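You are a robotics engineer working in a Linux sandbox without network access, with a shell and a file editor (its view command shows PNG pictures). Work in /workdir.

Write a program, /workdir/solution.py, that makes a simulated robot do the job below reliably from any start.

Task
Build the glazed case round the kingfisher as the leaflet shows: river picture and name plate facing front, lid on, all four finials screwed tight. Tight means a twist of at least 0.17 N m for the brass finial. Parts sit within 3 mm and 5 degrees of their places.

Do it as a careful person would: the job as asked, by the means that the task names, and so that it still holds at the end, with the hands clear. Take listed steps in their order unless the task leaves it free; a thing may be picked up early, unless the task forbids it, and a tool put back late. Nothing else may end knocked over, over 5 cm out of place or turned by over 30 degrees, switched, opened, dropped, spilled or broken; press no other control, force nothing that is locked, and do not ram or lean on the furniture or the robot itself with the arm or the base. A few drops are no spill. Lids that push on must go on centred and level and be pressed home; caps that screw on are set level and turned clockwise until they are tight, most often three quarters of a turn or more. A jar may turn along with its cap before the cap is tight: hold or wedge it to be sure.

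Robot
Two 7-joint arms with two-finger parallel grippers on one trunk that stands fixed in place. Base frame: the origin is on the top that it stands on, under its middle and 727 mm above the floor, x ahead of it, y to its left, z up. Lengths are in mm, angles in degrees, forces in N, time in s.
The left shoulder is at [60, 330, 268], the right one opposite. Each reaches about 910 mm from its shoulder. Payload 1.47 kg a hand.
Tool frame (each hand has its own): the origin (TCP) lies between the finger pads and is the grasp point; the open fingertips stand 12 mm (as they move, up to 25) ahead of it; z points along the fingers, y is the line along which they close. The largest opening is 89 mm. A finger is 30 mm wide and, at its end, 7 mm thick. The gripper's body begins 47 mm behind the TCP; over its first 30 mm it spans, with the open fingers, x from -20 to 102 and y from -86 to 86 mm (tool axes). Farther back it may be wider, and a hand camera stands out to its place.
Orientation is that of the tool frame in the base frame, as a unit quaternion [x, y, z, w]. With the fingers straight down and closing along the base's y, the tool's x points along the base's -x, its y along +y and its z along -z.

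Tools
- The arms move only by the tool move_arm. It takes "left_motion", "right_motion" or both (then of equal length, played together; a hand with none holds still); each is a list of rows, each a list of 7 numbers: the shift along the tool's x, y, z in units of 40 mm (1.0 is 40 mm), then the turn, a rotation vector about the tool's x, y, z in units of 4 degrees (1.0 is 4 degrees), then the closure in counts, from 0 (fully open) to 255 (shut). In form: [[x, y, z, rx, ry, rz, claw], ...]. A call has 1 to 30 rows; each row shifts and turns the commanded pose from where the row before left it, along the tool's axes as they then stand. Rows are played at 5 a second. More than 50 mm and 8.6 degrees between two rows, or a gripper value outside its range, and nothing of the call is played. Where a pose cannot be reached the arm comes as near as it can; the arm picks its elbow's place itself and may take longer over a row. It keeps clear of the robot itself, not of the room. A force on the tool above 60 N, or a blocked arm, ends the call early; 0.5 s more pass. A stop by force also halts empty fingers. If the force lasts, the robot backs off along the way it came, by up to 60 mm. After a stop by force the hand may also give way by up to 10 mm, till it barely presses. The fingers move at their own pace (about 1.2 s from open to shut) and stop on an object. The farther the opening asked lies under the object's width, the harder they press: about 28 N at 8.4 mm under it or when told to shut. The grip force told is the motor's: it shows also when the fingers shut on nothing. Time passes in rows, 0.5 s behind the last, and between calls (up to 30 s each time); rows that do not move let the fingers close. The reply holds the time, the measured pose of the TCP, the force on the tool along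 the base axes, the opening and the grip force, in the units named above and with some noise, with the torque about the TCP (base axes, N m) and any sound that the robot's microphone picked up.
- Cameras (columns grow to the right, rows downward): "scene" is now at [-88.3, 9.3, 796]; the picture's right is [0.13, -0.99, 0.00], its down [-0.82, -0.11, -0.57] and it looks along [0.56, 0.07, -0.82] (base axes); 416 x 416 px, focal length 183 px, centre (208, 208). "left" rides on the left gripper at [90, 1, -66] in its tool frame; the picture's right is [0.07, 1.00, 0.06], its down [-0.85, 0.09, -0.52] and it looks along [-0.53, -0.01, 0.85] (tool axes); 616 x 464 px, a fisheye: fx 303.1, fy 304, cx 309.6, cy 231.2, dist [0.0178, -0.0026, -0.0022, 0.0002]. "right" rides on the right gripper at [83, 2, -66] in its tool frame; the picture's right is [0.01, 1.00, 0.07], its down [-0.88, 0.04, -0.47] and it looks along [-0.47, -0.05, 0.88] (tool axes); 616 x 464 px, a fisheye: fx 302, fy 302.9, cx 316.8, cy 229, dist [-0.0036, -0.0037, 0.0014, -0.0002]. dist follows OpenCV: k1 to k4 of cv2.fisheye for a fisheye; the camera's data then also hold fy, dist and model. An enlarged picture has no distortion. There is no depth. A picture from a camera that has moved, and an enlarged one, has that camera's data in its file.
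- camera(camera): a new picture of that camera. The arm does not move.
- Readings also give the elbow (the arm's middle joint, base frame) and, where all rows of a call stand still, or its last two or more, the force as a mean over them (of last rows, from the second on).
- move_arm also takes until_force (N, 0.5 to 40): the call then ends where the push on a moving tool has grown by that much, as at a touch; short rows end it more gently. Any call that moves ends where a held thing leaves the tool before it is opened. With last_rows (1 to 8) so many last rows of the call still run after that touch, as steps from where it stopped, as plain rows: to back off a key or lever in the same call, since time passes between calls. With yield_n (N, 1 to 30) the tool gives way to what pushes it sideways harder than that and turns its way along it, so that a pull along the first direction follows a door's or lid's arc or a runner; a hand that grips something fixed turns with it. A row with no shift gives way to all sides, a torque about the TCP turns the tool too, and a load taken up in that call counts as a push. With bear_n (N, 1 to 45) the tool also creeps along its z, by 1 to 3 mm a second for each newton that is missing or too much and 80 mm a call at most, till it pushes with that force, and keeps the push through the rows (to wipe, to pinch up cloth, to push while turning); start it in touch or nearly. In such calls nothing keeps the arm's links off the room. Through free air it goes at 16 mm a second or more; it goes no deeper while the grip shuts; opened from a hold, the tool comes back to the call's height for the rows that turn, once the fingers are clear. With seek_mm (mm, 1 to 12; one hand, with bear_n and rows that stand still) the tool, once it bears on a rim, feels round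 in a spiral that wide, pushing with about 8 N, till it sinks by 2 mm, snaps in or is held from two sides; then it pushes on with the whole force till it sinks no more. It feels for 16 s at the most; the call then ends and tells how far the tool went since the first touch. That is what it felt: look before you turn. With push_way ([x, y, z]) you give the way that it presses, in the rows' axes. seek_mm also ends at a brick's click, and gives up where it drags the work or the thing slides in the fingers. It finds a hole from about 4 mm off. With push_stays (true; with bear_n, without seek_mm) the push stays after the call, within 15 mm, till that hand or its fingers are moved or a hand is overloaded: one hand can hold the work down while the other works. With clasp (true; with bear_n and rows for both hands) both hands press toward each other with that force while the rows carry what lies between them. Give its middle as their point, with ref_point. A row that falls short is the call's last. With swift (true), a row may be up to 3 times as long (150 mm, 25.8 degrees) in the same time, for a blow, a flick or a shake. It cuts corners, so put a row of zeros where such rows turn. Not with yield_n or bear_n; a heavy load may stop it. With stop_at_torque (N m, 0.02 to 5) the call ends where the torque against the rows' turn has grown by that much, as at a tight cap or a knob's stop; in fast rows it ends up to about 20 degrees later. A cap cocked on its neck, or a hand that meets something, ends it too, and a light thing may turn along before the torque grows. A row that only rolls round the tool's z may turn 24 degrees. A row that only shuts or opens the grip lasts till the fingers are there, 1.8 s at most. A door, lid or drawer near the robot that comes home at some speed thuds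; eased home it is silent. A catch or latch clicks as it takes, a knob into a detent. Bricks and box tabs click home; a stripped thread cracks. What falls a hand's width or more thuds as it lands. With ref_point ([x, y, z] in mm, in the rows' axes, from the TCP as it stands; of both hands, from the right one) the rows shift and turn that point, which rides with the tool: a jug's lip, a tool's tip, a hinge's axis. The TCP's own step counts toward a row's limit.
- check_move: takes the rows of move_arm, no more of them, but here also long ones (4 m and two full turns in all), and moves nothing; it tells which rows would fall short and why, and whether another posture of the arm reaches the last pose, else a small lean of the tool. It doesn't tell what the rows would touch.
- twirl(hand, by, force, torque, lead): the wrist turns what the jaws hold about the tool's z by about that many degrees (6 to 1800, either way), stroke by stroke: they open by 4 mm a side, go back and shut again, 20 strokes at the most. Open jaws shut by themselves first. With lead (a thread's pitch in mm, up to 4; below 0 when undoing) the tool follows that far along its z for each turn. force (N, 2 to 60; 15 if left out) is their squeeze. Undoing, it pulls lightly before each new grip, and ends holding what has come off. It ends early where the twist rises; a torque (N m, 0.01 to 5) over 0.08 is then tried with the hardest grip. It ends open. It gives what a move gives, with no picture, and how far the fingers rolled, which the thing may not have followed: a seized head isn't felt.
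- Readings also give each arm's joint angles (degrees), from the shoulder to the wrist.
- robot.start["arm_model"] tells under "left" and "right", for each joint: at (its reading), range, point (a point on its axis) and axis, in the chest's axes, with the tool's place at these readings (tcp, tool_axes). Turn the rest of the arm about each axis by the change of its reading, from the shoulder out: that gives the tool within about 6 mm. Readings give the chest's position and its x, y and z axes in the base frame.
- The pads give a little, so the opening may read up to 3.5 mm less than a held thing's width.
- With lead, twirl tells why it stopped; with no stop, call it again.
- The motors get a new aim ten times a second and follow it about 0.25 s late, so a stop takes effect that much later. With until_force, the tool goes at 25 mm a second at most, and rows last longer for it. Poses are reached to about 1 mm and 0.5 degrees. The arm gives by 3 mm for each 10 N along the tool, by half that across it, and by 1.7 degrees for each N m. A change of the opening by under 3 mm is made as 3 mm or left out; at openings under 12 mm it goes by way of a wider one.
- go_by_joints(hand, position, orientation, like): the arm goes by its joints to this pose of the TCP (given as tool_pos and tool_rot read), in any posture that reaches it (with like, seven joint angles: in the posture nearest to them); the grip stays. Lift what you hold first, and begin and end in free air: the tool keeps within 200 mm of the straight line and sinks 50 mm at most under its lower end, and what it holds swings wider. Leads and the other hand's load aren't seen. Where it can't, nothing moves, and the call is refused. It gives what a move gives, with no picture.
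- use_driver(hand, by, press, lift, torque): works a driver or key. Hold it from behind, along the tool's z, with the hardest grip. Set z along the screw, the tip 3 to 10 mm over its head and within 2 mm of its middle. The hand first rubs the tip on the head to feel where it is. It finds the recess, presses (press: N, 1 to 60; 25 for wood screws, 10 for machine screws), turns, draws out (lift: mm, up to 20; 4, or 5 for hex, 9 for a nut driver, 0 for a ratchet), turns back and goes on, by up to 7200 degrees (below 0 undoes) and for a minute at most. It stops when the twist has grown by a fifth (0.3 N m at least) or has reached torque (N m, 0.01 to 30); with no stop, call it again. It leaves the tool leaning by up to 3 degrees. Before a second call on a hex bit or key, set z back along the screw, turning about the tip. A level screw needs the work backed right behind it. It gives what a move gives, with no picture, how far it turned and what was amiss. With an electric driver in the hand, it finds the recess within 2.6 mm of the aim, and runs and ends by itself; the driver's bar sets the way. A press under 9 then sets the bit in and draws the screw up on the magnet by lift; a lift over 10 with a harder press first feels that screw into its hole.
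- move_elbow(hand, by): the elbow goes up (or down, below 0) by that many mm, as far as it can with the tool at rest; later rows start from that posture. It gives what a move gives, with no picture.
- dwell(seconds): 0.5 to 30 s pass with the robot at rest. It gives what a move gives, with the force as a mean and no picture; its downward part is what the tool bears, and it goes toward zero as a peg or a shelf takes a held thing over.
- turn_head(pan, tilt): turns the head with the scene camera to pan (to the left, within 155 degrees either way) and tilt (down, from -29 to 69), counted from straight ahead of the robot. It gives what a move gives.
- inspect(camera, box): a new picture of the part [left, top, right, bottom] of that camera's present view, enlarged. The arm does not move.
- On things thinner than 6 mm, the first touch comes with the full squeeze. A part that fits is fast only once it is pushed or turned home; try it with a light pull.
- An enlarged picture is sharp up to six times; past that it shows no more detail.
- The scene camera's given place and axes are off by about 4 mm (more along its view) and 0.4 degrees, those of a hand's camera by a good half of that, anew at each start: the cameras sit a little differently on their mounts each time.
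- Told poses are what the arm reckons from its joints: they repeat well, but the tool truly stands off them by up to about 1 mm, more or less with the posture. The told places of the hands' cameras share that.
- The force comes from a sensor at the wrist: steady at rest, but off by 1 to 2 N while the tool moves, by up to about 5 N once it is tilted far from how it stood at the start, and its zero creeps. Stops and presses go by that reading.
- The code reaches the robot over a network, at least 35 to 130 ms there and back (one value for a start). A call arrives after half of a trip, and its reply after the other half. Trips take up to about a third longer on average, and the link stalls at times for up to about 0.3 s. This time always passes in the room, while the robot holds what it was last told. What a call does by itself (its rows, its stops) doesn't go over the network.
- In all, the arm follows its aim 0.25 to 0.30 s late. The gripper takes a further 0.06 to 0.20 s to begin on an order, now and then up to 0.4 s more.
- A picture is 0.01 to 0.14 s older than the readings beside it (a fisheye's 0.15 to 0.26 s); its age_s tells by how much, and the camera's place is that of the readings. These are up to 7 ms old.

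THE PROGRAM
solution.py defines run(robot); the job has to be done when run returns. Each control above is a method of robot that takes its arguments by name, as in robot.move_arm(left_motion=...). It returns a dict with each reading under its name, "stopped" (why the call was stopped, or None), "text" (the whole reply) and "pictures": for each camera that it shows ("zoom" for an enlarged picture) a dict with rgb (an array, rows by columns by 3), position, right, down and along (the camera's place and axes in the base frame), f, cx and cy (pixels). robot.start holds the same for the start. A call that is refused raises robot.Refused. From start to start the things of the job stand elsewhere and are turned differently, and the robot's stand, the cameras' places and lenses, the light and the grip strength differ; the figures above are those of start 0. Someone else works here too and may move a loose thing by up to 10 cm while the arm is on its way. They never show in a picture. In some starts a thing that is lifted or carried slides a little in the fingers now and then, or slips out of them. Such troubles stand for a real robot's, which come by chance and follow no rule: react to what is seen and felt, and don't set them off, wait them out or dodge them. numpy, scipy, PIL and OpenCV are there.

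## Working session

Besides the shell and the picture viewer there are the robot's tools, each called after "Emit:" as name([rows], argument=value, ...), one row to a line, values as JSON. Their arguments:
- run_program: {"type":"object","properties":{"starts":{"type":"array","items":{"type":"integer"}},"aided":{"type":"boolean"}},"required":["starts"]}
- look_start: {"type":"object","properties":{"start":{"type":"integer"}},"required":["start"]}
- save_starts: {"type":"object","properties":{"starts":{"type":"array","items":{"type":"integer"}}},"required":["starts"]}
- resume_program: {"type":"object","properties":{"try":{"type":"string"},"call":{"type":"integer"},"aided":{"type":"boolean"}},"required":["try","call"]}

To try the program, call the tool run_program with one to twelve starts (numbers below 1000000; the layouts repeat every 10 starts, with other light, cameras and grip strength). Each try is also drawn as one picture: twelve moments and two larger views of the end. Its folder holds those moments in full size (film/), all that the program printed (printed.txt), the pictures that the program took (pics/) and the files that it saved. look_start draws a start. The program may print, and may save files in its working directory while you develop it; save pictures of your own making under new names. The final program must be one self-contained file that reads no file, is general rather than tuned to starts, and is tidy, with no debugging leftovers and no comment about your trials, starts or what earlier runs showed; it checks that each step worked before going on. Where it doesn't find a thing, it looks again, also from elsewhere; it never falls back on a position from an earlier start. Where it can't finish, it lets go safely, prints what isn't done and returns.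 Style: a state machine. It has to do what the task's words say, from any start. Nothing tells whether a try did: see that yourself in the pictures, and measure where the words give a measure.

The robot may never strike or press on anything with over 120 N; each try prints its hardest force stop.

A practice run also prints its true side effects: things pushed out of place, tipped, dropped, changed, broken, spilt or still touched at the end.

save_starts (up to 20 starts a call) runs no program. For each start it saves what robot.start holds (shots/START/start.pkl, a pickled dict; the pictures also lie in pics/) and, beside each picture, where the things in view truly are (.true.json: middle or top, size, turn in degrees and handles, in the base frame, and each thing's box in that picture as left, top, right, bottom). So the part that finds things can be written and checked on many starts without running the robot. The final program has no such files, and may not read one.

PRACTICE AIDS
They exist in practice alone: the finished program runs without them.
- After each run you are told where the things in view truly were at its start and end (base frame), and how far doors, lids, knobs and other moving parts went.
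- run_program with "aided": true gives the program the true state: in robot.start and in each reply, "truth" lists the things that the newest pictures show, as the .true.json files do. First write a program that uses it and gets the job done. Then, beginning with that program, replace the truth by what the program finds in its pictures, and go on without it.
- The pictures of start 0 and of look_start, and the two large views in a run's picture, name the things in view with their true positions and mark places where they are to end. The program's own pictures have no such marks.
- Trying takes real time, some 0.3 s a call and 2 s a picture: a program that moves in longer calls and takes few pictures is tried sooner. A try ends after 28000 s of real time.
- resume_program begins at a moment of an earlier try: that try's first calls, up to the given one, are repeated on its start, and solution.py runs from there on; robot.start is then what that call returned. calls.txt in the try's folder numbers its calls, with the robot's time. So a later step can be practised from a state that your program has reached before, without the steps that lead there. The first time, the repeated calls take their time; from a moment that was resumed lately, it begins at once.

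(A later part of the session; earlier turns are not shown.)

Emit:
run_program(starts=[206,210,211])

```text
start 206: the program ran to its end; ended at 2446 s after 1212 calls; force stops 0; side effects: none; picture: runs/057_start206/film.png
truly, at the start (base frame, mm): case plinth middle [442.0, -10.0, 89.0], turned 39.0 degrees; grooved pillar middle [346.0, -169.0, 65.0], turned -145.0 degrees; grooved pillar middle [285.0, -215.0, 65.0], turned 55.0 degrees; grooved pillar middle [300.0, -129.0, 65.0], turned -116.0 degrees; grooved pillar middle [255.0, -148.0, 65.0], turned -37.0 degrees; painted backdrop middle [232.0, -61.0, 67.0], turned 39.0 degrees; narrow pane middle [120.0, -152.0, 67.0], turned 39.0 degrees; narrow pane middle [167.0, -210.0, 67.0], turned 39.0 degrees; wide pane middle [158.0, -30.0, 67.0], turned 39.0 degrees; kingfisher middle [612.0, 55.0, 64.0], turned 39.0 degrees; reed tuft middle [680.0, 111.0, 54.0], turned 41.0 degrees; river pebble middle [731.0, 152.0, 21.0], turned 66.0 degrees; kingfisher name plate middle [223.0, -270.0, 20.0], turned -141.0 degrees; case lid middle [555.0, 249.0, 25.0], turned 39.0 degrees; brass finial middle [564.0, 86.0, 15.0], turned 76.0 degrees; brass finial middle [612.0, 120.0, 15.0], turned -55.0 degrees
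truly, at the end (base frame, mm): case plinth middle [442.0, -9.0, 89.0], turned 40.0 degrees; grooved pillar middle [407.0, -91.0, 96.0], turned -53.0 degrees; grooved pillar middle [345.0, -16.0, 96.0], turned 38.0 degrees; grooved pillar middle [529.0, 10.0, 96.0], turned -51.0 degrees; grooved pillar middle [467.0, 84.0, 96.0], turned -52.0 degrees; painted backdrop middle [406.0, 34.0, 98.0], turned 40.0 degrees; narrow pane middle [499.0, 47.0, 98.0], turned 130.0 degrees; narrow pane middle [376.0, -53.0, 98.0], turned -50.0 degrees; wide pane middle [469.0, -40.0, 98.0], turned 40.0 degrees; kingfisher middle [435.0, -4.0, 82.0], turned 38.0 degrees; reed tuft middle [463.0, 45.0, 76.0], turned 81.0 degrees; river pebble middle [414.0, -37.0, 43.0], turned -8.0 degrees; kingfisher name plate middle [483.0, -59.0, 43.0], turned 40.0 degrees; case lid middle [437.0, -4.0, 173.0], turned 39.0 degrees; brass finial middle [345.0, -16.0, 179.0], turned 12.0 degrees; brass finial middle [407.0, -91.0, 179.0], turned -45.0 degrees
The case is built and all four finials are tight.

start 210: the program ran to its end; ended at 2147 s after 1113 calls; force stops 0; side effects: none; picture: runs/057_start210/film.png
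truly, at the start (base frame, mm): case plinth middle [525.0, 31.0, 88.0], turned 58.0 degrees; grooved pillar middle [460.0, -137.0, 64.0], turned -18.0 degrees; grooved pillar middle [451.0, -173.0, 64.0], turned 106.0 degrees; grooved pillar middle [407.0, -124.0, 64.0], turned 135.0 degrees; grooved pillar middle [390.0, -159.0, 64.0], turned -119.0 degrees; painted backdrop middle [261.0, -78.0, 66.0], turned 58.0 degrees; narrow pane middle [263.0, -206.0, 66.0], turned 58.0 degrees; narrow pane middle [326.0, -246.0, 66.0], turned 58.0 degrees; wide pane middle [340.0, -84.0, 66.0], turned 58.0 degrees; kingfisher middle [666.0, 146.0, 63.0], turned 58.0 degrees; reed tuft middle [713.0, 221.0, 53.0], turned 19.0 degrees; river pebble middle [748.0, 276.0, 20.0], turned -65.0 degrees; kingfisher name plate middle [398.0, -286.0, 19.0], turned -122.0 degrees; case lid middle [551.0, 313.0, 24.0], turned 58.0 degrees; brass finial middle [596.0, 193.0, 14.0], turned 88.0 degrees; brass finial middle [631.0, 232.0, 14.0], turned -64.0 degrees
truly, at the end (base frame, mm): case plinth middle [522.0, 33.0, 88.0], turned 58.0 degrees; grooved pillar middle [515.0, -56.0, 95.0], turned -31.0 degrees; grooved pillar middle [433.0, -4.0, 95.0], turned 148.0 degrees; grooved pillar middle [600.0, 78.0, 95.0], turned 149.0 degrees; grooved pillar middle [518.0, 130.0, 95.0], turned -120.0 degrees; painted backdrop middle [476.0, 63.0, 97.0], turned 57.0 degrees; narrow pane middle [559.0, 104.0, 97.0], turned 147.0 degrees; narrow pane middle [474.0, -29.0, 97.0], turned -33.0 degrees; wide pane middle [558.0, 12.0, 97.0], turned 58.0 degrees; kingfisher middle [515.0, 35.0, 82.0], turned 57.0 degrees; reed tuft middle [526.0, 90.0, 75.0], turned 131.0 degrees; river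 pebble middle [505.0, -2.0, 42.0], turned -141.0 degrees; kingfisher name plate middle [577.0, -2.0, 42.0], turned 58.0 degrees; case lid middle [517.0, 37.0, 173.0], turned 58.0 degrees; brass finial middle [515.0, -56.0, 178.0], turned -31.0 degrees; brass finial middle [599.0, 78.0, 178.0], turned -123.0 degrees
The case is built and all four finials are tight.

start 211: the program ran to its end; ended at 2337 s after 1193 calls; force stops 0; side effects: none; picture: runs/057_start211/film.png
truly, at the start (base frame, mm): case plinth middle [451.0, -5.0, 92.0], turned 37.0 degrees; grooved pillar middle [331.0, -140.0, 67.0], turned 130.0 degrees; grooved pillar middle [302.0, -178.0, 67.0], turned -144.0 degrees; grooved pillar middle [291.0, -109.0, 67.0], turned 124.0 degrees; grooved pillar middle [248.0, -163.0, 67.0], turned -15.0 degrees; painted backdrop middle [159.0, -14.0, 69.0], turned 37.0 degrees; narrow pane middle [114.0, -137.0, 69.0], turned 37.0 degrees; narrow pane middle [160.0, -198.0, 69.0], turned 37.0 degrees; wide pane middle [232.0, -48.0, 69.0], turned 37.0 degrees; kingfisher middle [629.0, 54.0, 66.0], turned 37.0 degrees; reed tuft middle [701.0, 109.0, 56.0], turned -52.0 degrees; river pebble middle [755.0, 149.0, 22.0], turned -162.0 degrees; kingfisher name plate middle [214.0, -263.0, 21.0], turned -145.0 degrees; case lid middle [579.0, 256.0, 26.0], turned 37.0 degrees; brass finial middle [584.0, 98.0, 16.0], turned -129.0 degrees; brass finial middle [611.0, 125.0, 16.0], turned -34.0 degrees
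truly, at the end (base frame, mm): case plinth middle [450.0, -4.0, 92.0], turned 37.0 degrees; grooved pillar middle [350.0, -7.0, 99.0], turned -144.0 degrees; grooved pillar middle [410.0, -86.0, 99.0], turned -141.0 degrees; grooved pillar middle [482.0, 91.0, 99.0], turned 36.0 degrees; grooved pillar middle [540.0, 11.0, 99.0], turned 39.0 degrees; painted backdrop middle [416.0, 41.0, 101.0], turned 37.0 degrees; narrow pane middle [511.0, 50.0, 101.0], turned 126.0 degrees; narrow pane middle [380.0, -47.0, 101.0], turned 126.0 degrees; wide pane middle [475.0, -37.0, 101.0], turned 36.0 degrees; kingfisher middle [443.0, 1.0, 85.0], turned 36.0 degrees; reed tuft middle [475.0, 50.0, 78.0], turned 58.0 degrees; river pebble middle [421.0, -31.0, 45.0], turned 118.0 degrees; kingfisher name plate middle [490.0, -57.0, 44.0], turned 37.0 degrees; case lid middle [446.0, 2.0, 179.0], turned 37.0 degrees; brass finial middle [350.0, -7.0, 184.0], turned -51.0 degrees; brass finial middle [410.0, -86.0, 184.0], turned -8.0 degrees
The case is built and all four finials are tight.
```

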